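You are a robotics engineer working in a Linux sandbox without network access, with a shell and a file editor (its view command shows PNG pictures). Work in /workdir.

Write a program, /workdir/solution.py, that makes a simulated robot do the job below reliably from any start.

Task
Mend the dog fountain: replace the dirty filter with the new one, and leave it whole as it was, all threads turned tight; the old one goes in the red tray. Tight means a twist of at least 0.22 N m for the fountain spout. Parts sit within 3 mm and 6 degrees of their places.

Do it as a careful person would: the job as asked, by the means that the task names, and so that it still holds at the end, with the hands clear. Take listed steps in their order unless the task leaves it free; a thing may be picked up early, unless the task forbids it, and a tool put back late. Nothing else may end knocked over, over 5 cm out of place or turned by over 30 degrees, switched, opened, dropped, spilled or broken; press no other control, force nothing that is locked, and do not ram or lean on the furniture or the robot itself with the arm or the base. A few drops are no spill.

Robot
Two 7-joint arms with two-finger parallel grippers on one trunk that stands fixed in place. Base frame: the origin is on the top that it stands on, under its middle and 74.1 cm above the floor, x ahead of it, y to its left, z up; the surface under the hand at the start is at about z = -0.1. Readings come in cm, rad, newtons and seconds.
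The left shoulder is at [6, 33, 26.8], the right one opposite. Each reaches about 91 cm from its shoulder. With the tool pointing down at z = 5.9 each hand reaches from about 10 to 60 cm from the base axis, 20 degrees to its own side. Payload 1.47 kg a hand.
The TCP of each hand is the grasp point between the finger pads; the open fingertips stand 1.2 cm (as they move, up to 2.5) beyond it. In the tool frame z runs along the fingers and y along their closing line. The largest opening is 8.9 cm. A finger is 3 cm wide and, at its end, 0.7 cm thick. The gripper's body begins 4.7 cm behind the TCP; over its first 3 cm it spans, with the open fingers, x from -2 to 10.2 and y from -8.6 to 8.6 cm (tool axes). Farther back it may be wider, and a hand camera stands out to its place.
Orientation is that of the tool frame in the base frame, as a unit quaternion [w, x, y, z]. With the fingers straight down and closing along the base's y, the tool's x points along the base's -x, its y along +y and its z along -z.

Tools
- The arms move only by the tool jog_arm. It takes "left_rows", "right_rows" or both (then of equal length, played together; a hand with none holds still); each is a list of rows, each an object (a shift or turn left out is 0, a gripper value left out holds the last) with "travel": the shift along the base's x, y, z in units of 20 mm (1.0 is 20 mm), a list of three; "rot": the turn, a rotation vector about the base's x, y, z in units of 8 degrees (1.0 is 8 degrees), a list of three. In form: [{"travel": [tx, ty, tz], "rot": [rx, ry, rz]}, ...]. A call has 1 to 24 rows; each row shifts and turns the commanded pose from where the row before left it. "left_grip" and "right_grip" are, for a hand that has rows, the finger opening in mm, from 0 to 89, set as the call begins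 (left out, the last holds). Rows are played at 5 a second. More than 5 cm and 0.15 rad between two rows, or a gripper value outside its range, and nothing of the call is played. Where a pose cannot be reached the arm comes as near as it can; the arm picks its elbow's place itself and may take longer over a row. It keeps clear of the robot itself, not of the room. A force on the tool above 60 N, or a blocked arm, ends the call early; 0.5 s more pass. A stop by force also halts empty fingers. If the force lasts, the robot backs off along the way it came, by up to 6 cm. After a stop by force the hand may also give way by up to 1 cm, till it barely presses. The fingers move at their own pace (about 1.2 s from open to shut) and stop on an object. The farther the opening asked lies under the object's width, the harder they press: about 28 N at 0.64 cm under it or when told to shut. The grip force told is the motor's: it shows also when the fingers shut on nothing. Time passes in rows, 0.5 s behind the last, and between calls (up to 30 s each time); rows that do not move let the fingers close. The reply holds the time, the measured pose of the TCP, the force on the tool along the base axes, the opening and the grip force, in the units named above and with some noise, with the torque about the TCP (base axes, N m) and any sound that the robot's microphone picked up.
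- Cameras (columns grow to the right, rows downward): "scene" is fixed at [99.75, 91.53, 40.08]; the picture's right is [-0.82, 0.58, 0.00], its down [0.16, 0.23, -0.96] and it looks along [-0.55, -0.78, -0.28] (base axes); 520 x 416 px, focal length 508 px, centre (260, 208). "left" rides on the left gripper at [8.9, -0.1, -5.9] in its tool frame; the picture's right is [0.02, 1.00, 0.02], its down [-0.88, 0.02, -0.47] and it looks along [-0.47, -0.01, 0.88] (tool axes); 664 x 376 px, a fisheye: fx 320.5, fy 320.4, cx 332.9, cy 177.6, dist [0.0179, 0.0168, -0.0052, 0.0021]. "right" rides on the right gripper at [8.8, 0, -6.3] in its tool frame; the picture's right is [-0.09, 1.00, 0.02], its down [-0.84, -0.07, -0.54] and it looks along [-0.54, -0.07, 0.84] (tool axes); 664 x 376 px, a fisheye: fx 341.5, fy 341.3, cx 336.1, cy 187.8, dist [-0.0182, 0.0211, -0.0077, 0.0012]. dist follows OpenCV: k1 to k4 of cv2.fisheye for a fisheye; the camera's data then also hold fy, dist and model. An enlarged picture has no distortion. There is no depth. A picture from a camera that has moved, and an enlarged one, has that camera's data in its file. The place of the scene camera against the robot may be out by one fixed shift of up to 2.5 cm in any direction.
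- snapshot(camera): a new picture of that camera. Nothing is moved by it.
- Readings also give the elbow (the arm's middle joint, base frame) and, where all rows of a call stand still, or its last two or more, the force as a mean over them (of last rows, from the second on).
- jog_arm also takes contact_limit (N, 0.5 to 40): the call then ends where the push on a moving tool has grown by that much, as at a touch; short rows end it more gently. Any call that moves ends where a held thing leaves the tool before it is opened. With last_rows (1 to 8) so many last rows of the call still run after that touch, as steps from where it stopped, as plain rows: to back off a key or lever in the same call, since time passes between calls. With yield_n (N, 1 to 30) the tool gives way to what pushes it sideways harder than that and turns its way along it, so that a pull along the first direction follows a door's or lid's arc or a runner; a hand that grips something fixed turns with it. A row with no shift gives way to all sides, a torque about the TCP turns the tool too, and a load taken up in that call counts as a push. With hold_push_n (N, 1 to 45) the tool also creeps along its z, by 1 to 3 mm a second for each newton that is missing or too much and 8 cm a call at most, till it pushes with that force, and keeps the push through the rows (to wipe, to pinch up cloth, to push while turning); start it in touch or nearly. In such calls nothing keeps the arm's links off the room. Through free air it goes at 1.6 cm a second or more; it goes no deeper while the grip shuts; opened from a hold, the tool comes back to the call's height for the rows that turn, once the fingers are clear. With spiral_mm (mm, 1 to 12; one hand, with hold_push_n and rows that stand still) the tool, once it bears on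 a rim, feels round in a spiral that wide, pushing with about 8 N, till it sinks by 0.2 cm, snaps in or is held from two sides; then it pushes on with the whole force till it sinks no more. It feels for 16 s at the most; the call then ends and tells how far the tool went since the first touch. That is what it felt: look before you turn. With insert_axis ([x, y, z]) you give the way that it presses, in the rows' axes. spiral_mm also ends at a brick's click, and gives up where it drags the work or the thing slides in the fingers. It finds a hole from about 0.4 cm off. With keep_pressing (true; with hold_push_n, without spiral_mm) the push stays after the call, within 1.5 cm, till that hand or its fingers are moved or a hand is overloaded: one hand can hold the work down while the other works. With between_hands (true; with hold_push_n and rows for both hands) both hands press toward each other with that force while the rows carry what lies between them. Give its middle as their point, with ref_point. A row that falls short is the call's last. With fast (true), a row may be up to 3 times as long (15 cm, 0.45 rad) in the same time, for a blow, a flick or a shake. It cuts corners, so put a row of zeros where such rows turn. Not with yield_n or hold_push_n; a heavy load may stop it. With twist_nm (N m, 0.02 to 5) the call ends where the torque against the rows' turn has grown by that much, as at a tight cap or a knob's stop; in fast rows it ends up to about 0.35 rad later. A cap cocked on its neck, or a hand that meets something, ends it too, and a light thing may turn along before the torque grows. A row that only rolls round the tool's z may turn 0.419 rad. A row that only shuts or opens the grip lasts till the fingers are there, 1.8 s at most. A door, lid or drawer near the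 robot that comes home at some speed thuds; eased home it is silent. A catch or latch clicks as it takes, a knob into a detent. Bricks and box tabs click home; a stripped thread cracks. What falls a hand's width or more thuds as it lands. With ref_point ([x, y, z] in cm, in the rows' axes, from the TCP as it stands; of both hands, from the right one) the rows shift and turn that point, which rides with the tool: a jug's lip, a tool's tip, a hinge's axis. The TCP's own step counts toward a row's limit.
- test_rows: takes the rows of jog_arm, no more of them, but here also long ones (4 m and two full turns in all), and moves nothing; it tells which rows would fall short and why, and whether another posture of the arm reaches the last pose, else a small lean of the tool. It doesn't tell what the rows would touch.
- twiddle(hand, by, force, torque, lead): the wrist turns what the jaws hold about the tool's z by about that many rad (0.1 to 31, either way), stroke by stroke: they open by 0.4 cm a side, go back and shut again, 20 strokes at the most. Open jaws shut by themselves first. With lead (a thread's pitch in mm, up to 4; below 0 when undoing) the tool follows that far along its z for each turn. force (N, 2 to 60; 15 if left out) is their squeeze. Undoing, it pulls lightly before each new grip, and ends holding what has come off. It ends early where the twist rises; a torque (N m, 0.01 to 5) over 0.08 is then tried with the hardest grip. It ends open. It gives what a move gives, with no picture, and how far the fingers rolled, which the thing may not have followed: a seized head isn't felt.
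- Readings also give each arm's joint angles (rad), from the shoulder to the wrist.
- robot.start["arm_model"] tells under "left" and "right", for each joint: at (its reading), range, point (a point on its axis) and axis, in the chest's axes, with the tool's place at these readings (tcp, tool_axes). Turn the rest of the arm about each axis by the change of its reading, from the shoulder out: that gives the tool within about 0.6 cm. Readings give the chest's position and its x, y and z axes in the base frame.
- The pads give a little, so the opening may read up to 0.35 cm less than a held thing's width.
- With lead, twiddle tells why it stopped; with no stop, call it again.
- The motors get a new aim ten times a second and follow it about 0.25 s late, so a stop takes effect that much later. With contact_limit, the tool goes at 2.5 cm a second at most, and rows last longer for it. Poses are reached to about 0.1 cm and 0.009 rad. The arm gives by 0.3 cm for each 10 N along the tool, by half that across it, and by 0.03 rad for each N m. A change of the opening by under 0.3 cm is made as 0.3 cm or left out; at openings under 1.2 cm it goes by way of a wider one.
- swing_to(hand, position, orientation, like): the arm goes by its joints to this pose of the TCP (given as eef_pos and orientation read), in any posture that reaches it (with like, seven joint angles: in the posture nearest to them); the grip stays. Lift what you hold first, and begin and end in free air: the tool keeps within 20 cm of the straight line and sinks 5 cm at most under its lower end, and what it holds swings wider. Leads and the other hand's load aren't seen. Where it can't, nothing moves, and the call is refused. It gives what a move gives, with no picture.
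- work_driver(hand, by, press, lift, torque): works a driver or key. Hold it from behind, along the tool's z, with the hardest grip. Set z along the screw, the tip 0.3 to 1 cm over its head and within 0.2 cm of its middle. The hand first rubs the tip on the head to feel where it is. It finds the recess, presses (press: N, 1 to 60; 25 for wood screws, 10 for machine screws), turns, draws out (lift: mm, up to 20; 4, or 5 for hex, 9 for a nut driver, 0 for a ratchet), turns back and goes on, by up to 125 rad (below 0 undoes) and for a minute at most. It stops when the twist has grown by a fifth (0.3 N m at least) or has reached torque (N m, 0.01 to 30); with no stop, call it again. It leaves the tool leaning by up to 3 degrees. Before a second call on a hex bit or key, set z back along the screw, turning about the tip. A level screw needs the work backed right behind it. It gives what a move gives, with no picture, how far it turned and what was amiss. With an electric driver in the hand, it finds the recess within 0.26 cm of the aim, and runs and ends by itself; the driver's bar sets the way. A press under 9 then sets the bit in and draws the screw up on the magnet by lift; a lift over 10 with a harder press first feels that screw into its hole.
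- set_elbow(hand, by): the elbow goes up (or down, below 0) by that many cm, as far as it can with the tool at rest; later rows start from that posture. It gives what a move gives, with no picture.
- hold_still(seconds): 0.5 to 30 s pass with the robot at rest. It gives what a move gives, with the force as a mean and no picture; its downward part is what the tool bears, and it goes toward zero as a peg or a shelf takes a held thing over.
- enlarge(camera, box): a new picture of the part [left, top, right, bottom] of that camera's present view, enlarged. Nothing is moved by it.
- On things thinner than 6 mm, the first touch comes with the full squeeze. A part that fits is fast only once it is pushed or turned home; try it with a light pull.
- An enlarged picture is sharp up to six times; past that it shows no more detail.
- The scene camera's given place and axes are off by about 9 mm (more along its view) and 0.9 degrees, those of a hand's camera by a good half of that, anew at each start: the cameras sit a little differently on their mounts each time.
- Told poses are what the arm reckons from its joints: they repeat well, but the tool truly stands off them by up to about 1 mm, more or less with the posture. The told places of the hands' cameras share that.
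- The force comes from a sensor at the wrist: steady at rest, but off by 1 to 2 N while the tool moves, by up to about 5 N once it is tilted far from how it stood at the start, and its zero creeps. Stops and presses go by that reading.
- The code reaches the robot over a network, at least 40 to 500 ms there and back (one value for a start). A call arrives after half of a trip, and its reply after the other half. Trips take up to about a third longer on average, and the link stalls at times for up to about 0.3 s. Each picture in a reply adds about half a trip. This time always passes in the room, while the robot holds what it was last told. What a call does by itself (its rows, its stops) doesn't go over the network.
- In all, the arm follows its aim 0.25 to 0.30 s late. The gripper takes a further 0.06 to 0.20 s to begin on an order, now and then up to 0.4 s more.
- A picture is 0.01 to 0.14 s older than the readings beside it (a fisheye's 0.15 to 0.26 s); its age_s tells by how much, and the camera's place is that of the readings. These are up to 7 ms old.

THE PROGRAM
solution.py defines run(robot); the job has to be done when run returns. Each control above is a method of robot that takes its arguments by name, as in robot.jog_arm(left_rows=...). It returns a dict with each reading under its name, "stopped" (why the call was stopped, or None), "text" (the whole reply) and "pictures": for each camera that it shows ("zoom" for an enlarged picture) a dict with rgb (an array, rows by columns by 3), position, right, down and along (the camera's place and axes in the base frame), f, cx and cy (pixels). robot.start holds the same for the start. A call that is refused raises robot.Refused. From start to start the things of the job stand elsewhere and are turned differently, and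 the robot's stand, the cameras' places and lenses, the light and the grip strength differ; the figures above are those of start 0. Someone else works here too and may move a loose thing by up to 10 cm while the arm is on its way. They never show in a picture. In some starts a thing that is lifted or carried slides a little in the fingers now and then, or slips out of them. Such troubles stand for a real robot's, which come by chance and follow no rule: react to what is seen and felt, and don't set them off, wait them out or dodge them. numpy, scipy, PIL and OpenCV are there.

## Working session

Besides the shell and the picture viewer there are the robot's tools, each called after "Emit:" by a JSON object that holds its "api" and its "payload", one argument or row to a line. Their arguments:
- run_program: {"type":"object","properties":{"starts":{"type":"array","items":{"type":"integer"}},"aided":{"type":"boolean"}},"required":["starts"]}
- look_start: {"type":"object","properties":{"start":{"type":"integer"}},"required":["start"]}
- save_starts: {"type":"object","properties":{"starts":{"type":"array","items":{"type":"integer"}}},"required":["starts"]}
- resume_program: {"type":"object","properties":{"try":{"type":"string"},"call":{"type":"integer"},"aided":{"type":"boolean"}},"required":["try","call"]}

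Start 0 reads:
time: 0.0
left_eef_pos: [40.71, 52.75, 32.42]
left_orientation: [0.0, 0.0, 1.0, 0.001]
left_wrist_force: [0.1, 0.0, 0.0]
left_moment: [0.0, 0.01, 0.0]
left_width: 8.89
left_grasp_force: 0.1
left_joint angles: [-0.641, -0.274, 0.106, 2.046, 0.028, 1.368, 2.599]
left_elbow: [4.02, 30.8, 56.4]
right_eef_pos: [39.05, 2.98, 28.68]
right_orientation: [0.0, 0.0, 1.0, 0.0]
right_wrist_force: [0.0, 0.0, -0.1]
right_moment: [0.0, 0.0, 0.0]
right_width: 8.89
right_grasp_force: 0.2
right_joint angles: [0.761, 0.035, 0.068, 1.831, -0.003, 1.276, -2.311]
right_elbow: [10.28, -28.41, 55.9]
chest position: [-0.01, -0.0, 26.8]
chest axes: [[1.0, -0.0005, 0.0], [0.0005, 1.0, 0.0], [0.0, 0.0, 1.0]]
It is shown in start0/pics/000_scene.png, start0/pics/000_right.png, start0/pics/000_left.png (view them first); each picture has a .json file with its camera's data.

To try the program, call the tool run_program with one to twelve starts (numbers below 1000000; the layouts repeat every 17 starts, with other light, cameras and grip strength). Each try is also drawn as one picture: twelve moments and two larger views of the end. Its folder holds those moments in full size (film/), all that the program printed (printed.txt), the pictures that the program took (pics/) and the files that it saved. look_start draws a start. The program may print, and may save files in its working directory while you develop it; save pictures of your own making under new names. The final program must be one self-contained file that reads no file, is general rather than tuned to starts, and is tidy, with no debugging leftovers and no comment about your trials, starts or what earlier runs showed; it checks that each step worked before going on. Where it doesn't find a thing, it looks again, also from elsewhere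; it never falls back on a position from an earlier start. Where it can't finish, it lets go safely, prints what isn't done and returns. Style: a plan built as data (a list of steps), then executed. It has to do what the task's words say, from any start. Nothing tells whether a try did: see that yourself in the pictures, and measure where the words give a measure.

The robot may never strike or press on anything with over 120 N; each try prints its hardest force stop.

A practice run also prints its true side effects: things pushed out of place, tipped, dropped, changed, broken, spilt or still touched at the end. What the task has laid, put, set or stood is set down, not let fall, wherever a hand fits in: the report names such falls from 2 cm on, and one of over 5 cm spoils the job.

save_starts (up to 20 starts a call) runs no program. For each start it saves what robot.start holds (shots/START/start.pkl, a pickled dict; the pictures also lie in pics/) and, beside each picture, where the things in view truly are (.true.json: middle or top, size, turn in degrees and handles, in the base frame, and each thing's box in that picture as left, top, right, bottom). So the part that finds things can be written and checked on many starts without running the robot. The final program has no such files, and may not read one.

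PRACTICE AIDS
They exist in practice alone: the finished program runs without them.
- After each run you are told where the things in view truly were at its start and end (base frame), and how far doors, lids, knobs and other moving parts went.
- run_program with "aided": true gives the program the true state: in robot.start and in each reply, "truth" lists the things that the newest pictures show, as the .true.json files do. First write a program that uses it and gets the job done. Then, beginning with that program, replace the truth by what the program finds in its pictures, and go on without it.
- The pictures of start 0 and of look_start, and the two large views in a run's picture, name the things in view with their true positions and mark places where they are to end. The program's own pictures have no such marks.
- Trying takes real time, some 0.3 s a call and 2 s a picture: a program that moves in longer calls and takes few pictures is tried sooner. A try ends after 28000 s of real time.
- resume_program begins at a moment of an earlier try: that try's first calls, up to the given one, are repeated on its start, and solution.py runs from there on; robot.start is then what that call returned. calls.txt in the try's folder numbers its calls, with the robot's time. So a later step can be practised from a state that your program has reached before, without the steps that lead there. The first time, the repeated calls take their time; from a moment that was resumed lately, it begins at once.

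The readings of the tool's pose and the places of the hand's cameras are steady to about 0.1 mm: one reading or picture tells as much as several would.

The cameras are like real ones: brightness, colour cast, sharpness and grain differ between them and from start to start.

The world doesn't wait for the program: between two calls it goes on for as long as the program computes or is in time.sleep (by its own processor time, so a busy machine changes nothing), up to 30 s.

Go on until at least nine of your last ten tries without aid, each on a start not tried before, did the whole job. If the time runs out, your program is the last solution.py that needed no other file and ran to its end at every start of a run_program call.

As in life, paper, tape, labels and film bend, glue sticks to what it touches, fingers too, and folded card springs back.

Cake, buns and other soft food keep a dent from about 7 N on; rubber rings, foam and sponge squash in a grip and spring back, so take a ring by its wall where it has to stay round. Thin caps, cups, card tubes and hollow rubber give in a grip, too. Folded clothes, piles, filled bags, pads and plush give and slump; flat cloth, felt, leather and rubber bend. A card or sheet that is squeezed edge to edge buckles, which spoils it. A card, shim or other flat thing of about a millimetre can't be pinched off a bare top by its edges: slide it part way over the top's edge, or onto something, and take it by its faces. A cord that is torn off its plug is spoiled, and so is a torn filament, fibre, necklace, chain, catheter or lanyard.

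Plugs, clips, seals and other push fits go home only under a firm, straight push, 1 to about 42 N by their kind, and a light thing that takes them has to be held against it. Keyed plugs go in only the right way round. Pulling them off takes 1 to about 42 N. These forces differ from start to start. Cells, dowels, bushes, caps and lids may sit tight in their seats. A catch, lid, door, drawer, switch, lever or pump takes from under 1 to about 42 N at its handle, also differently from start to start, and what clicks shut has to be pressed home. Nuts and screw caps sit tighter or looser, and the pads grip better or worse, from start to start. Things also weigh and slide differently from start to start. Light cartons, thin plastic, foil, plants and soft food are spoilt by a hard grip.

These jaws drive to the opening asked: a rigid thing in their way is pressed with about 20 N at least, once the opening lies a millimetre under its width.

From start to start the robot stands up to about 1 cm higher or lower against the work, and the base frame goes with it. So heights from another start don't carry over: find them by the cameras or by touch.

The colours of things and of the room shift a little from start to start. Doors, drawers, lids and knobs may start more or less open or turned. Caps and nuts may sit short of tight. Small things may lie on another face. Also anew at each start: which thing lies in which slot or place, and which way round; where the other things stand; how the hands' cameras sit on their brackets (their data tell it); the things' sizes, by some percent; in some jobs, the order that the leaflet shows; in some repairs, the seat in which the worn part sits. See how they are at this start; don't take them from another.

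```bash
cd /workdir; ls -laR . | head -50; cat start0/pics/*.json; nproc; python3 -c "import cv2, scipy, numpy; print(cv2.__version__, scipy.__version__, numpy.__version__)"
```

```text
.:
total 16
drwxr-xr-x  4 agent agent 4096 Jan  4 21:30 .
drwxr-xr-x 22 root  root  4096 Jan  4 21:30 ..
drwxr-xr-x  2 agent agent 4096 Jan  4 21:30 pics
drwxr-xr-x  3 agent agent 4096 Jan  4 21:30 start0

./pics:
total 8
drwxr-xr-x 2 agent agent 4096 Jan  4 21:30 .
drwxr-xr-x 4 agent agent 4096 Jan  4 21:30 ..

./start0:
total 12
drwxr-xr-x 3 agent agent 4096 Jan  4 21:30 .
drwxr-xr-x 4 agent agent 4096 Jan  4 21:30 ..
drwxr-xr-x 2 agent agent 4096 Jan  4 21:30 pics

./start0/pics:
total 1052
drwxr-xr-x 2 agent agent   4096 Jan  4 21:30 .
drwxr-xr-x 3 agent agent   4096 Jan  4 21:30 ..
-rw-r--r-- 1 agent agent    270 Jan  1  1970 000_left.json
-rw-r--r-- 1 agent agent 323292 Jan  1  1970 000_left.png
-rw-r--r-- 1 agent agent    272 Jan  1  1970 000_right.json
-rw-r--r-- 1 agent agent 345549 Jan  1  1970 000_right.png
-rw-r--r-- 1 agent agent    194 Jan  1  1970 000_scene.json
-rw-r--r-- 1 agent agent 384384 Jan  1  1970 000_scene.png
{"position": [31.9, 52.63, 38.4], "right": [-0.019, 0.9997, -0.0143], "down": [0.8838, 0.0234, 0.4675], "along": [0.4676, -0.0037, -0.8839], "f": 320.5, "cx": 332.9, "cy": 177.6, "fy": 320.4, "dist": [0.0179, 0.0168, -0.0052, 0.0021], "model": "fisheye", "age_s": 0.186}{"position": [30.33, 3.07, 34.99], "right": [0.093, 0.9955, -0.0179], "down": [0.8366, -0.0683, 0.5435], "along": [0.5398, -0.0655, -0.8393], "f": 341.5, "cx": 336.1, "cy": 187.8, "fy": 341.3, "dist": [-0.0182, 0.0211, -0.0077, 0.0012], "model": "fisheye", "age_s": 0.239}{"position": [99.75, 91.53, 40.08], "right": [-0.8165, 0.5773, 0.0], "down": [0.1612, 0.228, -0.9602], "along": [-0.5543, -0.7841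, -0.2792], "f": 508.1, "cx": 260.0, "cy": 208.0, "age_s": 0.115}2
4.12.0 1.16.1 2.3.5
```

View /workdir/start0/pics/000_scene.png

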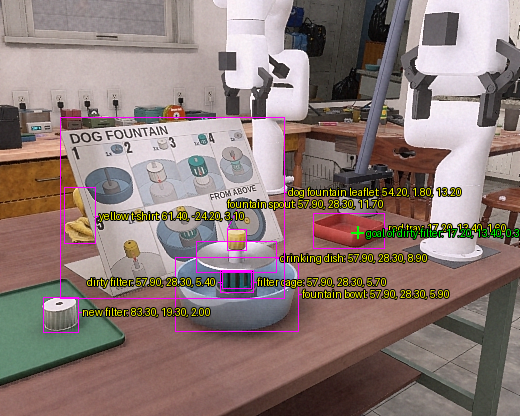

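View /workdir/start0/pics/000_right.png

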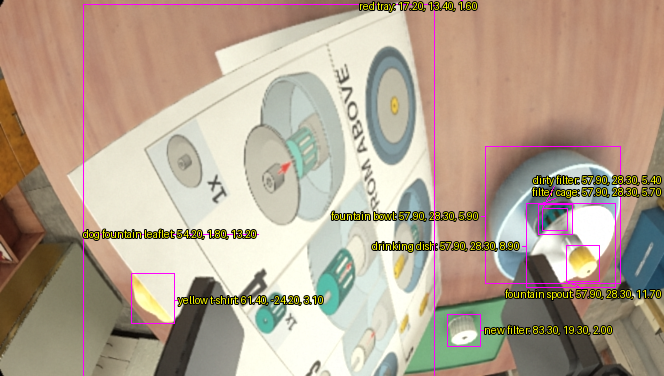

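View /workdir/start0/pics/000_left.png

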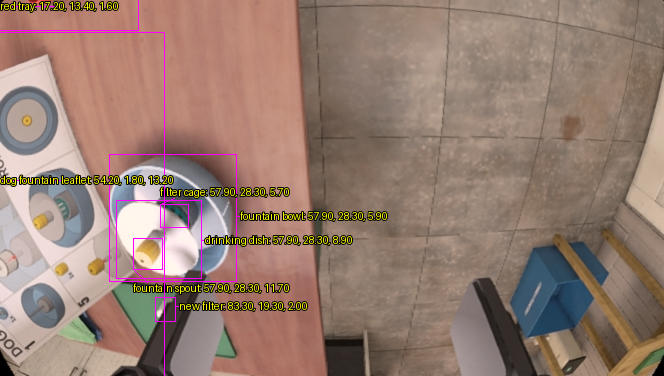

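Emit:
{"api": "save_starts", "payload": {
  "starts": [0,1,2,3,4,5,6,7,8,9,10,11,12,13,14,15,16]
}}

```text
shots/0: start.pkl, pics/000_scene.true.json, pics/000_right.true.json, pics/000_left.true.json
shots/1: start.pkl, pics/000_scene.true.json, pics/000_right.true.json, pics/000_left.true.json
shots/2: start.pkl, pics/000_scene.true.json, pics/000_right.true.json, pics/000_left.true.json
shots/3: start.pkl, pics/000_scene.true.json, pics/000_right.true.json, pics/000_left.true.json
shots/4: start.pkl, pics/000_scene.true.json, pics/000_right.true.json, pics/000_left.true.json
shots/5: start.pkl, pics/000_scene.true.json, pics/000_right.true.json, pics/000_left.true.json
shots/6: start.pkl, pics/000_scene.true.json, pics/000_right.true.json, pics/000_left.true.json
shots/7: start.pkl, pics/000_scene.true.json, pics/000_right.true.json, pics/000_left.true.json
shots/8: start.pkl, pics/000_scene.true.json, pics/000_right.true.json, pics/000_left.true.json
shots/9: start.pkl, pics/000_scene.true.json, pics/000_right.true.json, pics/000_left.true.json
shots/10: start.pkl, pics/000_scene.true.json, pics/000_right.true.json, pics/000_left.true.json
shots/11: start.pkl, pics/000_scene.true.json, pics/000_right.true.json, pics/000_left.true.json
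shots/12: start.pkl, pics/000_scene.true.json, pics/000_right.true.json, pics/000_left.true.json
shots/13: start.pkl, pics/000_scene.true.json, pics/000_right.true.json, pics/000_left.true.json
shots/14: start.pkl, pics/000_scene.true.json, pics/000_right.true.json, pics/000_left.true.json
shots/15: start.pkl, pics/000_scene.true.json, pics/000_right.true.json, pics/000_left.true.json
shots/16: start.pkl, pics/000_scene.true.json, pics/000_right.true.json, pics/000_left.true.json
```

```bash
cd /workdir; ls shots/0 shots/0/pics; cat shots/0/pics/000_scene.true.json; echo; python3 -c "
import pickle
s=pickle.load(open('shots/0/start.pkl','rb'))
for k,v in s.items():
    if k=='pictures':
        for c,p in v.items(): print(c,{a:(b if a!='rgb' else b.shape) for a,b in p.items()})
    else: print(k,repr(v))
"
```

```text
shots/0:
pics
start.pkl

shots/0/pics:
000_left.json
000_left.png
000_left.true.json
000_right.json
000_right.png
000_right.true.json
000_scene.json
000_scene.png
000_scene.true.json
{"time_s": 0.0, "things": [{"name": "fountain bowl", "centre": [57.9, 28.3, 5.9], "size": [19.7, 19.7, 12.0], "yaw": -166.0, "tilt": 0, "foot_top_z": [-0.1, 12.0], "box": [175, 257, 298, 331]}, {"name": "new filter", "centre": [83.3, 19.3, 2.0], "size": [4.6, 4.6, 3.4], "yaw": -120.0, "tilt": 0, "foot_top_z": [0.3, 3.7], "box": [43, 297, 78, 332]}, {"name": "filter cage", "centre": [57.9, 28.3, 5.7], "size": [5.5, 5.5, 3.9], "yaw": -166.0, "tilt": 0, "foot_top_z": [3.7, 7.6], "box": [220, 270, 253, 292]}, {"name": "drinking dish", "centre": [57.9, 28.3, 8.9], "size": [12.8, 12.5, 2.4], "yaw": -166.0, "tilt": 0, "foot_top_z": [7.6, 10.1], "box": [196, 241, 276, 272]}, {"name": "fountain spout", "centre": [57.9, 28.3, 11.7], "size": [3.0, 3.0, 2.7], "yaw": -113.0, "tilt": 0, "foot_top_z":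 [10.3, 13.0], "box": [227, 229, 246, 250]}, {"name": "dirty filter", "centre": [57.9, 28.3, 5.4], "size": [4.6, 4.6, 3.4], "yaw": -166.0, "tilt": 0, "foot_top_z": [3.7, 7.1], "box": [222, 271, 251, 288]}, {"name": "fountain scrap", "top": [17.2, 13.4, 0.3], "size": [12.2, 12.2], "yaw": -168.0}, {"name": "dog fountain leaflet", "centre": [54.2, 1.8, 13.2], "size": [42.0, 19.3, 26.5], "yaw": -171.0, "tilt": 0, "foot_top_z": [-0.1, 26.5], "box": [60, 117, 284, 298]}, {"name": "red tray", "centre": [17.2, 13.4, 1.6], "size": [12.8, 12.8, 3.3], "yaw": -168.0, "tilt": 0, "foot_top_z": [-0.1, 3.3], "box": [313, 213, 384, 248]}, {"name": "yellow t-shirt", "centre": [61.4, -24.2, 3.1], "corners": [[49.9, -29.6, 0.8], [57.6, -34.3, 0.1], [71.0, -16.6, 0.3], [66.0, -13.8, 0.3]], "top_z": 11.0, "own_corners": [[60.5, -16.3, 0.1], [61.8, -23.5, 0.1], [51.9, -29.7, 0.0], [68.8, -18.3, 0.0]], "lies_open": 0.2, "neck": [59.7, -32.7, 0.4], "box": [64, 187, 95, 243]}]}
stopped None
text 'time: 0.0\nleft_eef_pos: [40.71, 52.75, 32.42]\nleft_orientation: [0.0, 0.0, 1.0, 0.001]\nleft_wrist_force: [0.1, 0.0, 0.0]\nleft_moment: [0.0, 0.01, 0.0]\nleft_width: 8.89\nleft_grasp_force: 0.1\nleft_joint angles: [-0.641, -0.274, 0.106, 2.046, 0.028, 1.368, 2.599]\nleft_elbow: [4.02, 30.8, 56.4]\nright_eef_pos: [39.05, 2.98, 28.68]\nright_orientation: [0.0, 0.0, 1.0, 0.0]\nright_wrist_force: [0.0, 0.0, -0.1]\nright_moment: [0.0, 0.0, 0.0]\nright_width: 8.89\nright_grasp_force: 0.2\nright_joint angles: [0.761, 0.035, 0.068, 1.831, -0.003, 1.276, -2.311]\nright_elbow: [10.28, -28.41, 55.9]\nchest position: [-0.01, -0.0, 26.8]\nchest axes: [[1.0, -0.0005, 0.0], [0.0005, 1.0, 0.0], [0.0, 0.0, 1.0]]'
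time 0.0
left_eef_pos [40.71, 52.75, 32.42]
left_orientation [0.0, 0.0, 1.0, 0.001]
left_wrist_force [0.1, 0.0, 0.0]
left_moment [0.0, 0.01, 0.0]
left_width 8.89
left_grasp_force 0.1
left_joint angles [-0.641, -0.274, 0.106, 2.046, 0.028, 1.368, 2.599]
left_elbow [4.02, 30.8, 56.4]
right_eef_pos [39.05, 2.98, 28.68]
right_orientation [0.0, 0.0, 1.0, 0.0]
right_wrist_force [0.0, 0.0, -0.1]
right_moment [0.0, 0.0, 0.0]
right_width 8.89
right_grasp_force 0.2
right_joint angles [0.761, 0.035, 0.068, 1.831, -0.003, 1.276, -2.311]
right_elbow [10.28, -28.41, 55.9]
chest position [-0.01, -0.0, 26.8]
chest axes [[1.0, -0.0005, 0.0], [0.0005, 1.0, 0.0], [0.0, 0.0, 1.0]]
scene {'position': array([99.75, 91.53, 40.08]), 'right': array([-0.8165,  0.5773,  0.    ]), 'down': array([ 0.1612,  0.228 , -0.9602]), 'along': array([-0.5543, -0.7841, -0.2792]), 'f': 508.1, 'cx': 260.0, 'cy': 208.0, 'age_s': 0.115, 'rgb': (416, 520, 3)}
right {'position': array([30.33,  3.07, 34.99]), 'right': array([ 0.093 ,  0.9955, -0.0179]), 'down': array([ 0.8366, -0.0683,  0.5435]), 'along': array([ 0.5398, -0.0655, -0.8393]), 'f': 341.5, 'cx': 336.1, 'cy': 187.8, 'fy': 341.3, 'dist': array([-0.0182,  0.0211, -0.0077,  0.0012]), 'model': 'fisheye', 'age_s': 0.239, 'rgb': (376, 664, 3)}
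left {'position': array([31.9 , 52.63, 38.4 ]), 'right': array([-0.019 ,  0.9997, -0.0143]), 'down': array([0.8838, 0.0234, 0.4675]), 'along': array([ 0.4676, -0.0037, -0.8839]), 'f': 320.5, 'cx': 332.9, 'cy': 177.6, 'fy': 320.4, 'dist': array([ 0.0179,  0.0168, -0.0052,  0.0021]), 'model': 'fisheye', 'age_s': 0.186, 'rgb': (376, 664, 3)}
arm_model {'left': {'at': [-0.63984, -0.27349, 0.10577, 2.04587, 0.02758, 1.36764, 2.5981], 'range': [[-3.05433, 3.05433], [-2.02458, 2.05949], [-3.05433, 3.05433], [-0.05236, 3.15905], [-3.05433, 3.05433], [-1.65806, 3.10669], [-3.05433, 3.05433]], 'point': [[6.0, 33.0, 0.0], [6.0, 33.0, 0.0], [-0.35, 28.27, 28.21], [4.01, 30.83, 29.62], [34.17, 48.81, 30.31], [34.17, 48.81, 30.31], [40.67, 52.75, 20.61]], 'axis': [[0.0, 0.0, -1.0], [-0.5971, 0.8021, 0.0], [0.2167, 0.1613, -0.9628], [-0.5123, 0.8584, 0.0285], [-0.8381, -0.5069, 0.2015], [-0.5172, 0.8559, 0.0016], [0.0006, -0.0015, 1.0]], 'slides': [False, False, False, False, False, False, False], 'tcp': [40.66, 52.77, 5.63], 'tool_axes': [[-1.0, -0.0001, 0.0006], [-0.0001, 1.0, 0.0015], [-0.0006, 0.0015, -1.0]]}, 'right': {'at': [0.76114, 0.03456, 0.06842, 1.83068, -0.00297, 1.27653, -2.31099], 'range': [[-3.05433, 3.05433], [-2.02458, 2.05949], [-3.05433, 3.05433], [-0.05236, 3.15905], [-3.05433, 3.05433], [-1.65806, 3.10669], [-3.05433, 3.05433]], 'point': [[6.0, -33.0, 0.0], [6.0, -33.0, 0.0], [6.73, -32.3, 29.29], [10.27, -28.43, 29.11], [33.92, -2.59, 26.58], [33.92, -2.59, 26.58], [39.05, 3.02, 16.88]], 'axis': [[0.0, 0.0, 1.0], [-0.6898, 0.724, 0.0], [0.025, 0.0238, 0.9994], [-0.7377, 0.6752, 0.0024], [0.6456, 0.7064, -0.2901], [-0.7382, 0.6745, -0.0004], [0.0003, -0.0003, -1.0]], 'slides': [False, False, False, False, False, False, False], 'tcp': [39.05, 3.01, 1.9], 'tool_axes':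 [[-1.0, 0.0001, -0.0003], [0.0001, 1.0, -0.0003], [0.0003, -0.0003, -1.0]]}}
```

```bash
cd /workdir; python3 -c "
from PIL import Image
ims=[Image.open(f'shots/{i}/pics/000_scene.png') for i in range(17)]
for k in range(2):
  W=Image.new('RGB',(520*3,416*3))
  for i,im in enumerate(ims[k*9:k*9+9]): W.paste(im,(520*(i%3),416*(i//3)))
  W.save(f'/tmp/m{k}.png')
"
```

```text
(no output)
```

View /tmp/m0.png

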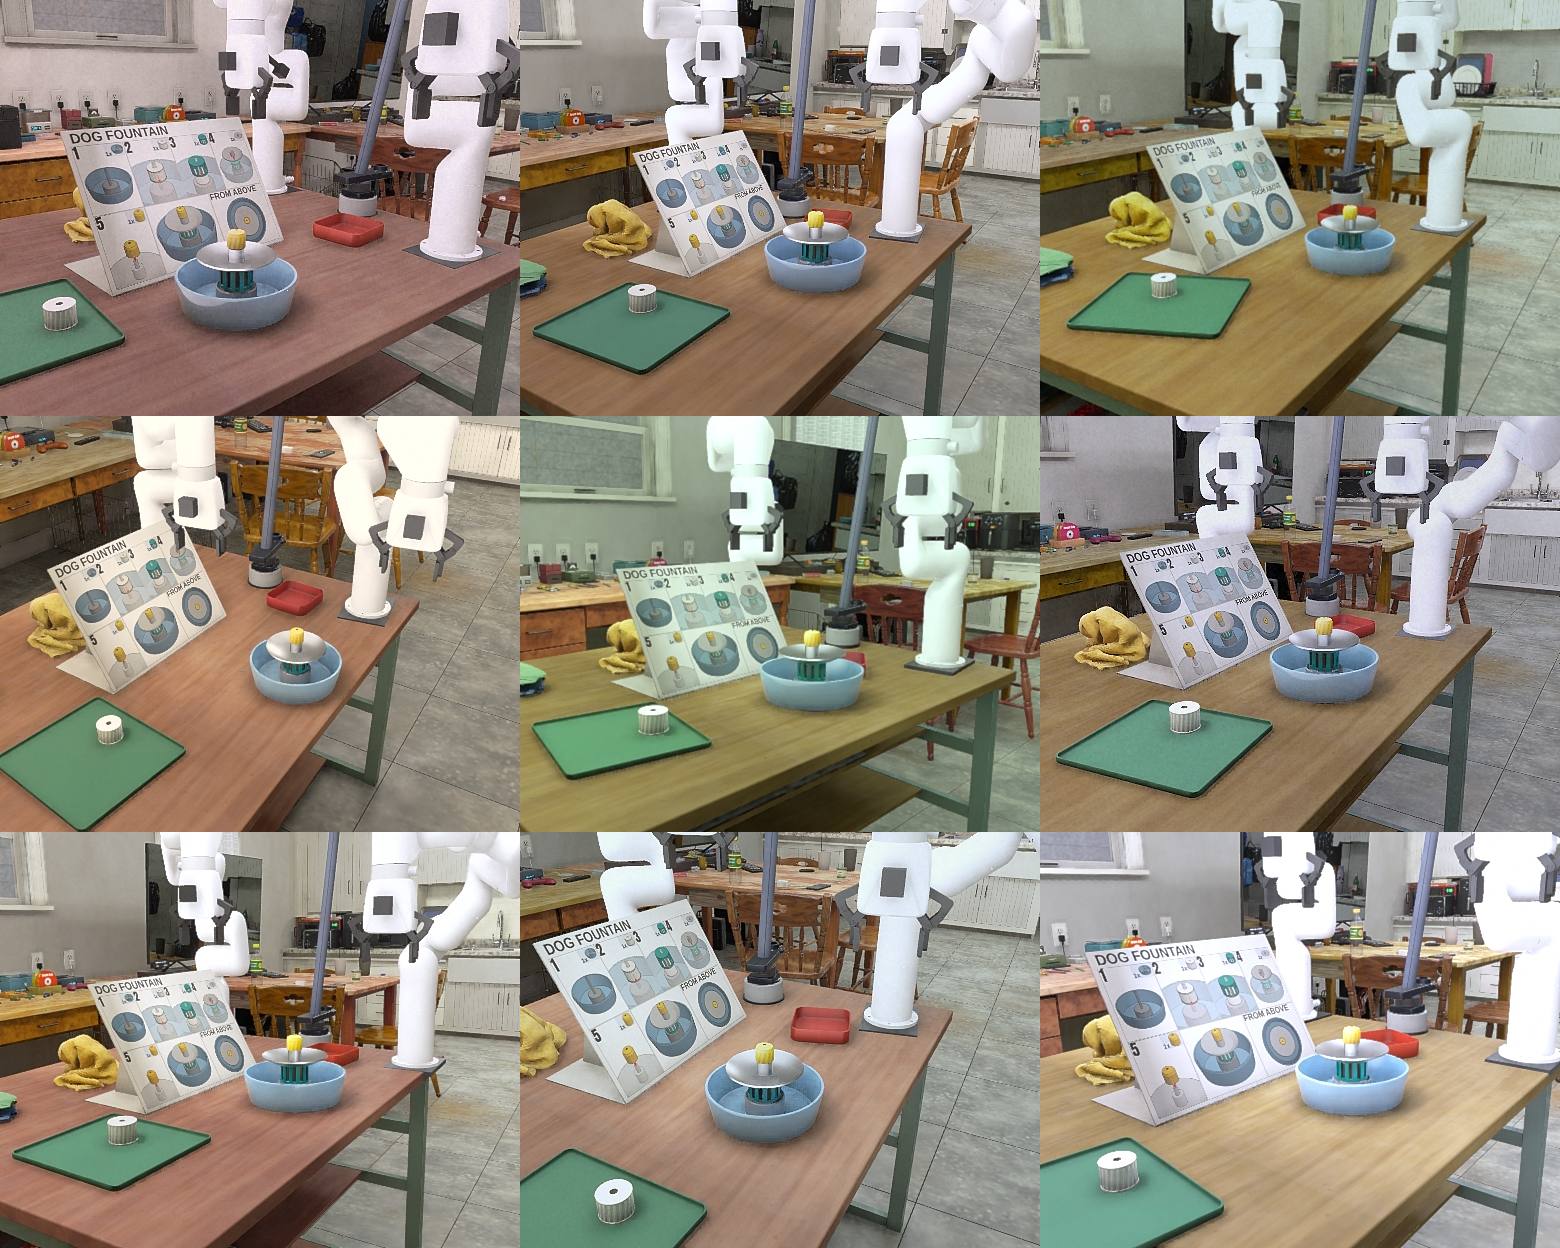

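View /tmp/m1.png

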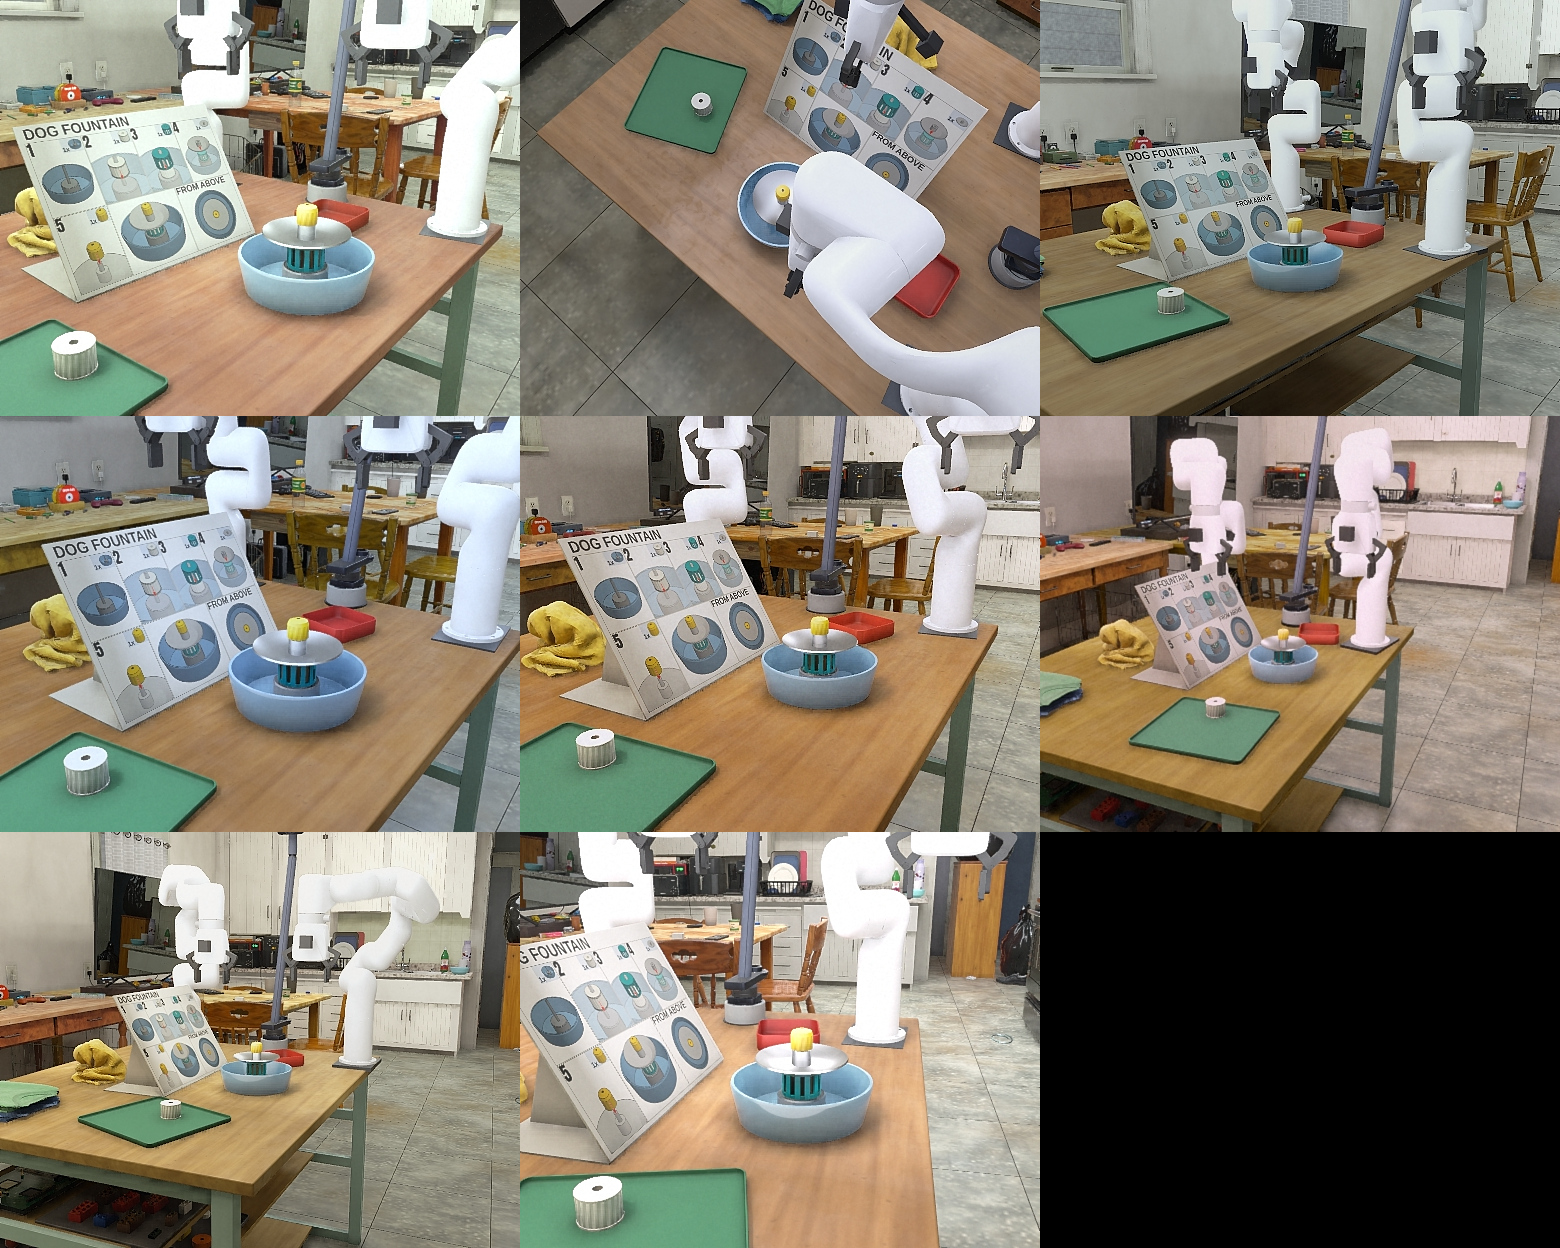

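```bash
cd /workdir; python3 -c "
import json,pickle
for i in range(17):
    s=pickle.load(open(f'shots/{i}/start.pkl','rb'))
    print('==',i,s['left_eef_pos'],s['right_eef_pos'],s['pictures']['scene']['position'], s['pictures']['scene']['along'],s['pictures']['scene']['f'])
    T={}
    for c in ['scene','left','right']:
        for t in json.load(open(f'shots/{i}/pics/000_{c}.true.json'))['things']:
            T.setdefault(t['name'],[t,''])[1]+=c[0]
    for n,(t,c) in T.items():
        print('   ',n,c,t.get('centre',t.get('top')),t.get('size'),t.get('yaw'),t.get('tilt'),t.get('foot_top_z'))
"
```

```text
== 0 [40.71, 52.75, 32.42] [39.05, 2.98, 28.68] [99.75 91.53 40.08] [-0.5543 -0.7841 -0.2792] 508.1
    fountain bowl slr [57.9, 28.3, 5.9] [19.7, 19.7, 12.0] -166.0 0 [-0.1, 12.0]
    new filter slr [83.3, 19.3, 2.0] [4.6, 4.6, 3.4] -120.0 0 [0.3, 3.7]
    filter cage slr [57.9, 28.3, 5.7] [5.5, 5.5, 3.9] -166.0 0 [3.7, 7.6]
    drinking dish slr [57.9, 28.3, 8.9] [12.8, 12.5, 2.4] -166.0 0 [7.6, 10.1]
    fountain spout slr [57.9, 28.3, 11.7] [3.0, 3.0, 2.7] -113.0 0 [10.3, 13.0]
    dirty filter slr [57.9, 28.3, 5.4] [4.6, 4.6, 3.4] -166.0 0 [3.7, 7.1]
    fountain scrap slr [17.2, 13.4, 0.3] [12.2, 12.2] -168.0 None None
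    dog fountain leaflet slr [54.2, 1.8, 13.2] [42.0, 19.3, 26.5] -171.0 0 [-0.1, 26.5]
    red tray slr [17.2, 13.4, 1.6] [12.8, 12.8, 3.3] -168.0 0 [-0.1, 3.3]
    yellow t-shirt slr [61.4, -24.2, 3.1] None None None None
== 1 [42.99, 35.23, 37.41] [46.29, -0.56, 37.88] [158.12  54.45  50.49] [-0.8991 -0.3408 -0.2746] 571.5
    fountain bowl slr [43.9, 20.5, 6.4] [22.6, 22.6, 13.8] 149.0 0 [-0.5, 13.3]
    new filter slr [72.4, -5.5, 1.9] [5.3, 5.3, 3.9] 113.0 0 [-0.1, 3.8]
    filter cage slr [43.9, 20.5, 6.1] [6.2, 6.2, 4.5] 149.0 0 [3.8, 8.3]
    drinking dish slr [43.9, 20.5, 9.7] [14.6, 14.3, 2.8] 149.0 0 [8.3, 11.1]
    fountain spout slr [43.9, 20.5, 12.9] [3.4, 3.4, 3.1] 81.0 0 [11.3, 14.4]
    dirty filter slr [43.9, 20.5, 5.8] [5.3, 5.3, 3.9] 149.0 0 [3.8, 7.7]
    fountain scrap slr [9.2, 13.8, -0.1] [11.7, 11.7] -176.0 None None
    dog fountain leaflet slr [33.3, -10.0, 12.8] [42.0, 19.3, 26.5] 169.0 0 [-0.5, 26.1]
== 2 [39.69, 35.45, 37.34] [39.04, -2.92, 29.22] [153.54  79.72  45.76] [-0.8242 -0.5131 -0.2396] 571.5
    fountain bowl slr [45.6, 24.5, 5.9] [20.2, 20.2, 12.3] -167.0 0 [-0.2, 12.1]
    new filter slr [81.6, 3.1, 1.9] [4.7, 4.7, 3.5] 139.0 0 [0.2, 3.6]
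    filter cage slr [45.6, 24.5, 5.6] [5.6, 5.6, 4.0] -167.0 0 [3.6, 7.6]
    drinking dish slr [45.6, 24.5, 8.9] [13.1, 12.7, 2.5] -167.0 0 [7.6, 10.1]
    fountain spout slr [45.6, 24.5, 11.5] [3.1, 3.1, 2.8] -167.0 0 [10.1, 12.9]
    dirty filter slr [45.6, 24.5, 5.3] [4.7, 4.7, 3.5] -167.0 0 [3.6, 7.1]
    fountain scrap slr [17.7, 9.3, 0.2] [12.7, 12.7] -177.0 None None
    dog fountain leaflet slr [48.5, -7.3, 13.0] [42.0, 19.3, 26.5] -178.0 0 [-0.2, 26.3]
    red tray slr [17.7, 9.3, 1.6] [13.4, 13.4, 3.7] -177.0 0 [-0.2, 3.5]
    yellow t-shirt slr [56.2, -31.4, 3.0] None None None None
== 3 [45.17, 46.57, 31.01] [46.2, 2.54, 29.2] [148.13  55.9   78.17] [-0.8065 -0.3219 -0.4959] 571.5
    fountain bowl slr [45.9, 24.9, 5.9] [20.6, 20.6, 12.6] 132.0 0 [-0.4, 12.2]
    new filter slr [78.1, -2.7, 1.8] [4.8, 4.8, 3.5] -19.0 0 [0.0, 3.5]
    filter cage slr [45.9, 24.9, 5.6] [5.7, 5.7, 4.1] 132.0 0 [3.5, 7.6]
    drinking dish slr [45.9, 24.9, 8.9] [13.3, 13.0, 2.6] 132.0 0 [7.6, 10.2]
    fountain spout slr [45.9, 24.9, 11.7] [3.1, 3.1, 2.8] 6.0 0 [10.3, 13.2]
    dirty filter slr [45.9, 24.9, 5.3] [4.8, 4.8, 3.5] 132.0 0 [3.5, 7.1]
    fountain scrap slr [10.3, 13.0, 0.0] [12.1, 12.1] 167.0 None None
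    dog fountain leaflet slr [43.6, -15.2, 12.9] [42.0, 19.3, 26.5] 169.0 0 [-0.4, 26.1]
== 4 [47.7, 43.8, 32.76] [46.23, 1.88, 30.56] [149.22  85.44  38.17] [-0.7935 -0.5776 -0.1916] 571.5
    fountain bowl slr [49.5, 21.1, 5.8] [22.2, 22.2, 13.5] 172.0 0 [-0.9, 12.6]
    new filter slr [83.9, 10.2, 1.3] [5.2, 5.2, 3.8] 125.0 0 [-0.6, 3.2]
    filter cage slr [49.5, 21.1, 5.5] [6.1, 6.1, 4.4] 172.0 0 [3.3, 7.7]
    drinking dish slr [49.5, 21.1, 9.1] [14.4, 14.0, 2.7] 172.0 0 [7.7, 10.5]
    fountain spout slr [49.5, 21.1, 12.1] [3.4, 3.4, 3.1] 43.0 0 [10.6, 13.6]
    dirty filter slr [49.5, 21.1, 5.2] [5.2, 5.2, 3.8] 172.0 0 [3.3, 7.1]
    fountain scrap slr [27.9, 15.0, -0.5] [12.8, 12.8] -151.0 None None
    dog fountain leaflet slr [49.1, -9.4, 12.3] [42.0, 19.3, 26.5] 173.0 0 [-0.9, 25.6]
    red tray slr [27.9, 15.0, 0.9] [13.4, 13.4, 3.8] -151.0 0 [-0.9, 2.8]
    yellow t-shirt slr [53.2, -32.0, 2.2] None None None None
== 5 [37.68, 33.35, 32.71] [38.93, -3.89, 34.06] [154.93  67.2   45.06] [-0.8739 -0.4127 -0.257 ] 571.5
    fountain bowl slr [53.7, 23.5, 6.6] [21.8, 21.8, 13.3] 160.0 0 [0.0, 13.3]
    new filter slr [81.8, 10.1, 2.2] [5.1, 5.1, 3.7] 150.0 0 [0.4, 4.1]
    filter cage slr [53.7, 23.5, 6.3] [6.0, 6.0, 4.4] 160.0 0 [4.1, 8.5]
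    drinking dish slr [53.7, 23.5, 9.8] [14.1, 13.8, 2.7] 160.0 0 [8.5, 11.2]
    fountain spout slr [53.7, 23.5, 12.7] [3.3, 3.3, 3.0] 160.0 0 [11.2, 14.2]
    dirty filter slr [53.7, 23.5, 6.0] [5.1, 5.1, 3.7] 160.0 0 [4.1, 7.9]
    fountain scrap slr [17.9, 14.0, 0.4] [11.9, 11.9] 161.0 None None
    dog fountain leaflet slr [46.1, -8.2, 13.2] [42.0, 19.3, 26.5] 175.0 0 [0.0, 26.5]
    red tray slr [17.9, 14.0, 1.6] [12.5, 12.5, 3.3] 161.0 0 [0.0, 3.3]
    yellow t-shirt slr [55.6, -30.4, 3.2] None None None None
== 6 [44.65, 37.01, 31.47] [50.64, -5.2, 35.06] [158.92  72.97  40.2 ] [-0.8464 -0.4946 -0.1974] 571.5
    fountain bowl slr [49.9, 18.2, 6.8] [22.4, 22.4, 13.6] 130.0 0 [-0.1, 13.6]
    new filter slr [86.8, 1.9, 2.2] [5.2, 5.2, 3.8] 102.0 0 [0.3, 4.2]
    filter cage slr [49.9, 18.2, 6.4] [6.2, 6.2, 4.5] 130.0 0 [4.2, 8.7]
    drinking dish slr [49.9, 18.2, 10.1] [14.5, 14.1, 2.8] 130.0 0 [8.7, 11.4]
    fountain spout slr [49.9, 18.2, 13.0] [3.4, 3.4, 3.1] 130.0 0 [11.4, 14.5]
    dirty filter slr [49.9, 18.2, 6.1] [5.2, 5.2, 3.8] 130.0 0 [4.2, 8.0]
    fountain scrap slr [14.1, 11.0, 0.4] [12.7, 12.7] 172.0 None None
    dog fountain leaflet slr [52.0, -12.7, 13.2] [42.0, 19.3, 26.5] 177.0 0 [-0.1, 26.5]
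== 7 [41.95, 31.97, 27.49] [31.87, -3.19, 36.83] [120.97  34.37  50.47] [-0.8626 -0.2334 -0.4488] 514.6
    fountain bowl slr [51.1, 14.8, 5.6] [19.5, 19.5, 11.9] 137.0 0 [-0.4, 11.5]
    new filter slr [78.1, 2.8, 1.7] [4.6, 4.6, 3.3] -60.0 0 [0.0, 3.4]
    filter cage slr [51.1, 14.8, 5.3] [5.4, 5.4, 3.9] 137.0 0 [3.4, 7.3]
    drinking dish slr [51.1, 14.8, 8.5] [12.7, 12.3, 2.4] 137.0 0 [7.3, 9.7]
    fountain spout slr [51.1, 14.8, 11.2] [3.0, 3.0, 2.7] 64.0 0 [9.8, 12.5]
    dirty filter slr [51.1, 14.8, 5.0] [4.6, 4.6, 3.3] 137.0 0 [3.4, 6.7]
    fountain scrap slr [16.8, 18.2, 0.0] [12.2, 12.2] -174.0 None None
    dog fountain leaflet slr [32.9, -13.8, 12.9] [42.0, 19.3, 26.5] 168.0 0 [-0.4, 26.2]
    red tray slr [16.8, 18.2, 1.3] [12.8, 12.8, 3.2] -174.0 0 [-0.4, 2.9]
== 8 [40.73, 38.97, 33.47] [38.87, -4.9, 32.76] [120.01  67.51  35.75] [-0.7268 -0.6363 -0.2586] 543.0
    fountain bowl slr [47.4, 16.2, 5.4] [19.6, 19.6, 12.0] -163.0 0 [-0.6, 11.4]
    new filter slr [89.8, 10.8, 1.5] [4.6, 4.6, 3.4] -14.0 0 [-0.2, 3.1]
    filter cage slr [47.4, 16.2, 5.1] [5.4, 5.4, 3.9] -163.0 0 [3.1, 7.1]
    drinking dish slr [47.4, 16.2, 8.3] [12.7, 12.4, 2.4] -163.0 0 [7.1, 9.5]
    fountain spout slr [47.4, 16.2, 10.8] [3.0, 3.0, 2.7] -163.0 0 [9.5, 12.2]
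    dirty filter slr [47.4, 16.2, 4.8] [4.6, 4.6, 3.4] -163.0 0 [3.1, 6.5]
    fountain scrap slr [21.4, 5.8, -0.2] [12.3, 12.3] 154.0 None None
    dog fountain leaflet slr [55.6, -10.4, 12.7] [42.0, 19.3, 26.5] -179.0 0 [-0.6, 25.9]
    red tray slr [21.4, 5.8, 1.2] [12.9, 12.9, 3.6] 154.0 0 [-0.6, 3.0]
== 9 [39.36, 24.34, 34.38] [45.93, -5.68, 35.61] [126.31  46.65  43.  ] [-0.832  -0.4413 -0.3361] 545.9
    fountain bowl slr [49.3, 14.8, 6.9] [22.7, 22.7, 13.8] 146.0 0 [0.0, 13.8]
    new filter slr [85.0, -1.6, 2.3] [5.3, 5.3, 3.9] 176.0 0 [0.3, 4.2]
    filter cage slr [49.3, 14.8, 6.6] [6.3, 6.3, 4.5] 146.0 0 [4.3, 8.8]
    drinking dish slr [49.3, 14.8, 10.2] [14.7, 14.3, 2.8] 146.0 0 [8.8, 11.6]
    fountain spout slr [49.3, 14.8, 13.3] [3.5, 3.5, 3.1] -113.0 0 [11.7, 14.8]
    dirty filter slr [49.3, 14.8, 6.2] [5.3, 5.3, 3.9] 146.0 0 [4.3, 8.2]
    fountain scrap slr [17.0, 7.6, 0.3] [12.7, 12.7] 170.0 None None
    dog fountain leaflet slr [49.0, -18.9, 13.2] [42.0, 19.3, 26.5] 166.0 0 [0.0, 26.5]
    red tray slr [17.0, 7.6, 1.7] [13.3, 13.3, 3.4] 170.0 0 [0.0, 3.4]
== 10 [38.21, 26.17, 28.98] [45.97, -5.68, 35.06] [35.45 42.09 96.86] [ 0.1601 -0.3038 -0.9392] 444.4
    fountain bowl slr [50.3, 13.3, 5.7] [19.7, 19.7, 12.0] -164.0 0 [-0.3, 11.7]
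    new filter slr [80.5, -1.1, 1.8] [4.6, 4.6, 3.4] 138.0 0 [0.1, 3.5]
    drinking dish slr [50.3, 13.3, 8.7] [12.8, 12.4, 2.4] -164.0 0 [7.4, 9.9]
    fountain spout slr [50.3, 13.3, 11.4] [3.0, 3.0, 2.7] 85.0 0 [10.0, 12.7]
    fountain scrap slr [17.5, 13.0, 0.1] [12.7, 12.7] 172.0 None None
    dog fountain leaflet slr [44.4, -12.3, 13.0] [42.0, 19.3, 26.5] 168.0 0 [-0.3, 26.3]
    red tray slr [17.5, 13.0, 1.4] [13.3, 13.3, 3.2] 172.0 0 [-0.3, 3.0]
    yellow t-shirt slr [46.5, -37.1, 2.9] None None None None
== 11 [36.41, 53.98, 36.63] [39.0, 3.69, 34.85] [118.12 117.98  38.55] [-0.6    -0.7766 -0.192 ] 571.5
    fountain bowl slr [48.8, 27.8, 6.0] [20.2, 20.2, 12.3] -173.0 0 [-0.2, 12.1]
    new filter slr [77.4, 28.4, 1.9] [4.7, 4.7, 3.5] 72.0 0 [0.2, 3.7]
    filter cage slr [48.8, 27.8, 5.7] [5.6, 5.6, 4.0] -173.0 0 [3.7, 7.7]
    drinking dish slr [48.8, 27.8, 8.9] [13.1, 12.7, 2.5] -173.0 0 [7.7, 10.2]
    fountain spout slr [48.8, 27.8, 11.6] [3.1, 3.1, 2.8] -81.0 0 [10.2, 13.0]
    dirty filter slr [48.8, 27.8, 5.4] [4.7, 4.7, 3.5] -173.0 0 [3.7, 7.1]
    fountain scrap slr [17.5, 12.4, 0.3] [12.1, 12.1] -164.0 None None
    dog fountain leaflet slr [52.4, -0.7, 13.1] [42.0, 19.3, 26.5] -167.0 0 [-0.2, 26.4]
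    red tray slr [17.5, 12.4, 1.7] [12.7, 12.7, 3.7] -164.0 0 [-0.2, 3.6]
== 12 [39.44, 24.2, 34.27] [52.79, -8.76, 37.11] [124.97  55.2   42.92] [-0.7868 -0.5142 -0.3414] 549.2
    fountain bowl slr [54.5, 16.4, 6.4] [22.3, 22.3, 13.6] 168.0 0 [-0.4, 13.2]
    new filter slr [88.5, 5.5, 1.9] [5.2, 5.2, 3.8] 30.0 0 [0.0, 3.8]
    filter cage slr [54.5, 16.4, 6.1] [6.2, 6.2, 4.5] 168.0 0 [3.8, 8.3]
    drinking dish slr [54.5, 16.4, 9.7] [14.5, 14.1, 2.8] 168.0 0 [8.3, 11.1]
    fountain spout slr [54.5, 16.4, 12.8] [3.4, 3.4, 3.1] 108.0 0 [11.3, 14.3]
    dirty filter slr [54.5, 16.4, 5.8] [5.2, 5.2, 3.8] 168.0 0 [3.8, 7.7]
    fountain scrap slr [20.3, 7.5, 0.0] [12.1, 12.1] 162.0 None None
    dog fountain leaflet slr [55.5, -8.5, 12.9] [42.0, 19.3, 26.5] 176.0 0 [-0.4, 26.1]
    red tray slr [20.3, 7.5, 1.3] [12.7, 12.7, 3.5] 162.0 0 [-0.4, 3.0]
    yellow t-shirt slr [59.5, -34.2, 2.8] None None None None
== 13 [43.67, 37.2, 36.64] [37.88, -9.86, 35.58] [133.76  39.32  36.93] [-0.8926 -0.3626 -0.2679] 524.8
    fountain bowl slr [53.5, 14.8, 5.8] [19.7, 19.7, 12.0] 173.0 0 [-0.2, 11.8]
    new filter slr [86.9, -4.5, 1.8] [4.6, 4.6, 3.4] 41.0 0 [0.2, 3.5]
    filter cage slr [53.5, 14.8, 5.5] [5.4, 5.4, 3.9] 173.0 0 [3.5, 7.5]
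    drinking dish slr [53.5, 14.8, 8.7] [12.8, 12.4, 2.4] 173.0 0 [7.5, 9.9]
    fountain spout slr [53.5, 14.8, 11.3] [3.0, 3.0, 2.7] -102.0 0 [9.9, 12.7]
    dirty filter slr [53.5, 14.8, 5.2] [4.6, 4.6, 3.4] 173.0 0 [3.5, 6.9]
    fountain scrap slr [19.8, 13.8, 0.2] [11.9, 11.9] 151.0 None None
    dog fountain leaflet slr [52.8, -12.4, 13.0] [42.0, 19.3, 26.5] 173.0 0 [-0.2, 26.3]
== 14 [38.57, 43.31, 30.18] [49.4, 3.48, 27.59] [165.32 110.46  60.62] [-0.7945 -0.5274 -0.3011] 571.5
    fountain bowl slr [42.2, 23.9, 5.0] [19.6, 19.6, 12.0] 173.0 0 [-1.0, 11.0]
    new filter slr [73.8, 26.7, 1.1] [4.6, 4.6, 3.4] 76.0 0 [-0.6, 2.8]
    filter cage slr [42.2, 23.9, 4.8] [5.4, 5.4, 3.9] 173.0 0 [2.8, 6.7]
    drinking dish slr [42.2, 23.9, 7.9] [12.7, 12.4, 2.4] 173.0 0 [6.7, 9.1]
    fountain spout slr [42.2, 23.9, 10.6] [3.0, 3.0, 2.7] -40.0 0 [9.2, 11.9]
    dirty filter slr [42.2, 23.9, 4.5] [4.6, 4.6, 3.4] 173.0 0 [2.8, 6.2]
    fountain scrap slr [10.6, 16.4, -0.6] [12.7, 12.7] -150.0 None None
    dog fountain leaflet slr [47.7, -1.8, 12.3] [42.0, 19.3, 26.5] -171.0 0 [-1.0, 25.6]
    yellow t-shirt slr [58.2, -23.1, 2.2] None None None None
== 15 [38.27, 26.06, 30.27] [38.79, -5.4, 28.63] [194.08  76.84  42.43] [-0.9023 -0.3942 -0.1744] 571.5
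    fountain bowl slr [49.4, 14.5, 5.3] [20.3, 20.3, 12.4] 165.0 0 [-0.9, 11.5]
    new filter slr [83.4, 7.5, 1.2] [4.7, 4.7, 3.5] 147.0 0 [-0.5, 3.0]
    filter cage slr [49.4, 14.5, 5.0] [5.6, 5.6, 4.1] 165.0 0 [2.9, 7.0]
    drinking dish slr [49.4, 14.5, 8.3] [13.2, 12.8, 2.5] 165.0 0 [7.0, 9.5]
    fountain spout slr [49.4, 14.5, 11.0] [3.1, 3.1, 2.8] -97.0 0 [9.6, 12.4]
    dirty filter slr [49.4, 14.5, 4.7] [4.7, 4.7, 3.5] 165.0 0 [2.9, 6.4]
    fountain scrap slr [17.2, 8.9, -0.5] [12.6, 12.6] -129.0 None None
    dog fountain leaflet slr [48.8, -13.9, 12.3] [42.0, 19.3, 26.5] -178.0 0 [-0.9, 25.6]
    red tray slr [17.2, 8.9, 0.9] [13.2, 13.2, 3.7] -129.0 0 [-0.9, 2.8]
    yellow t-shirt slr [57.0, -34.6, 2.3] None None None None
== 16 [43.42, 45.43, 32.95] [39.12, 1.98, 36.31] [130.04  45.87  37.55] [-0.9189 -0.2651 -0.2921] 571.5
    fountain bowl slr [52.1, 27.0, 6.3] [21.1, 21.1, 12.9] 152.0 0 [-0.1, 12.8]
    new filter slr [83.6, 12.5, 2.1] [4.9, 4.9, 3.6] 77.0 0 [0.3, 3.9]
    filter cage slr [52.1, 27.0, 6.0] [5.8, 5.8, 4.2] 152.0 0 [3.9, 8.1]
    drinking dish slr [52.1, 27.0, 9.4] [13.7, 13.3, 2.6] 152.0 0 [8.1, 10.7]
    fountain spout slr [52.1, 27.0, 12.3] [3.2, 3.2, 2.9] 31.0 0 [10.9, 13.8]
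    dirty filter slr [52.1, 27.0, 5.7] [4.9, 4.9, 3.6] 152.0 0 [3.9, 7.5]
    fountain scrap slr [16.3, 15.4, 0.3] [12.4, 12.4] -166.0 None None
    dog fountain leaflet slr [52.0, -2.9, 13.1] [42.0, 19.3, 26.5] -179.0 0 [-0.1, 26.4]
    red tray slr [16.3, 15.4, 1.7] [13.0, 13.0, 3.7] -166.0 0 [-0.1, 3.6]
```

```bash
cd /workdir; cat > solution.py <<'E'
import numpy as np
def run(robot):
    print(robot.start.get('truth'))
    print([a for a in dir(robot) if not a.startswith('_')])
    for box in ([60,110,290,300],[125,140,260,205],[85,195,220,295],[190,220,285,305],[30,285,90,340]):
        r=robot.enlarge(camera='scene',box=box)
        print(r['text'],{k:(v if k!='rgb' else v.shape) for k,v in r['pictures']['zoom'].items()})
    r=robot.enlarge(camera='left',box=[100,150,240,290])
    print(r['text'],{k:(v if k!='rgb' else v.shape) for k,v in r['pictures']['zoom'].items()})
    r=robot.jog_arm(left_rows=[{'travel':[1,-1.5,-0.3]}]*8)
    print(r['text'],r.keys(),r['pictures'].keys())
    r=robot.test_rows(left_rows=[{'travel':[20,-1.5,-0.3]}])
    print(r)
    r=robot.snapshot(camera='left')
    print(r['text'],r.keys(),r['pictures'].keys())
E
```

```text
(no output)
```

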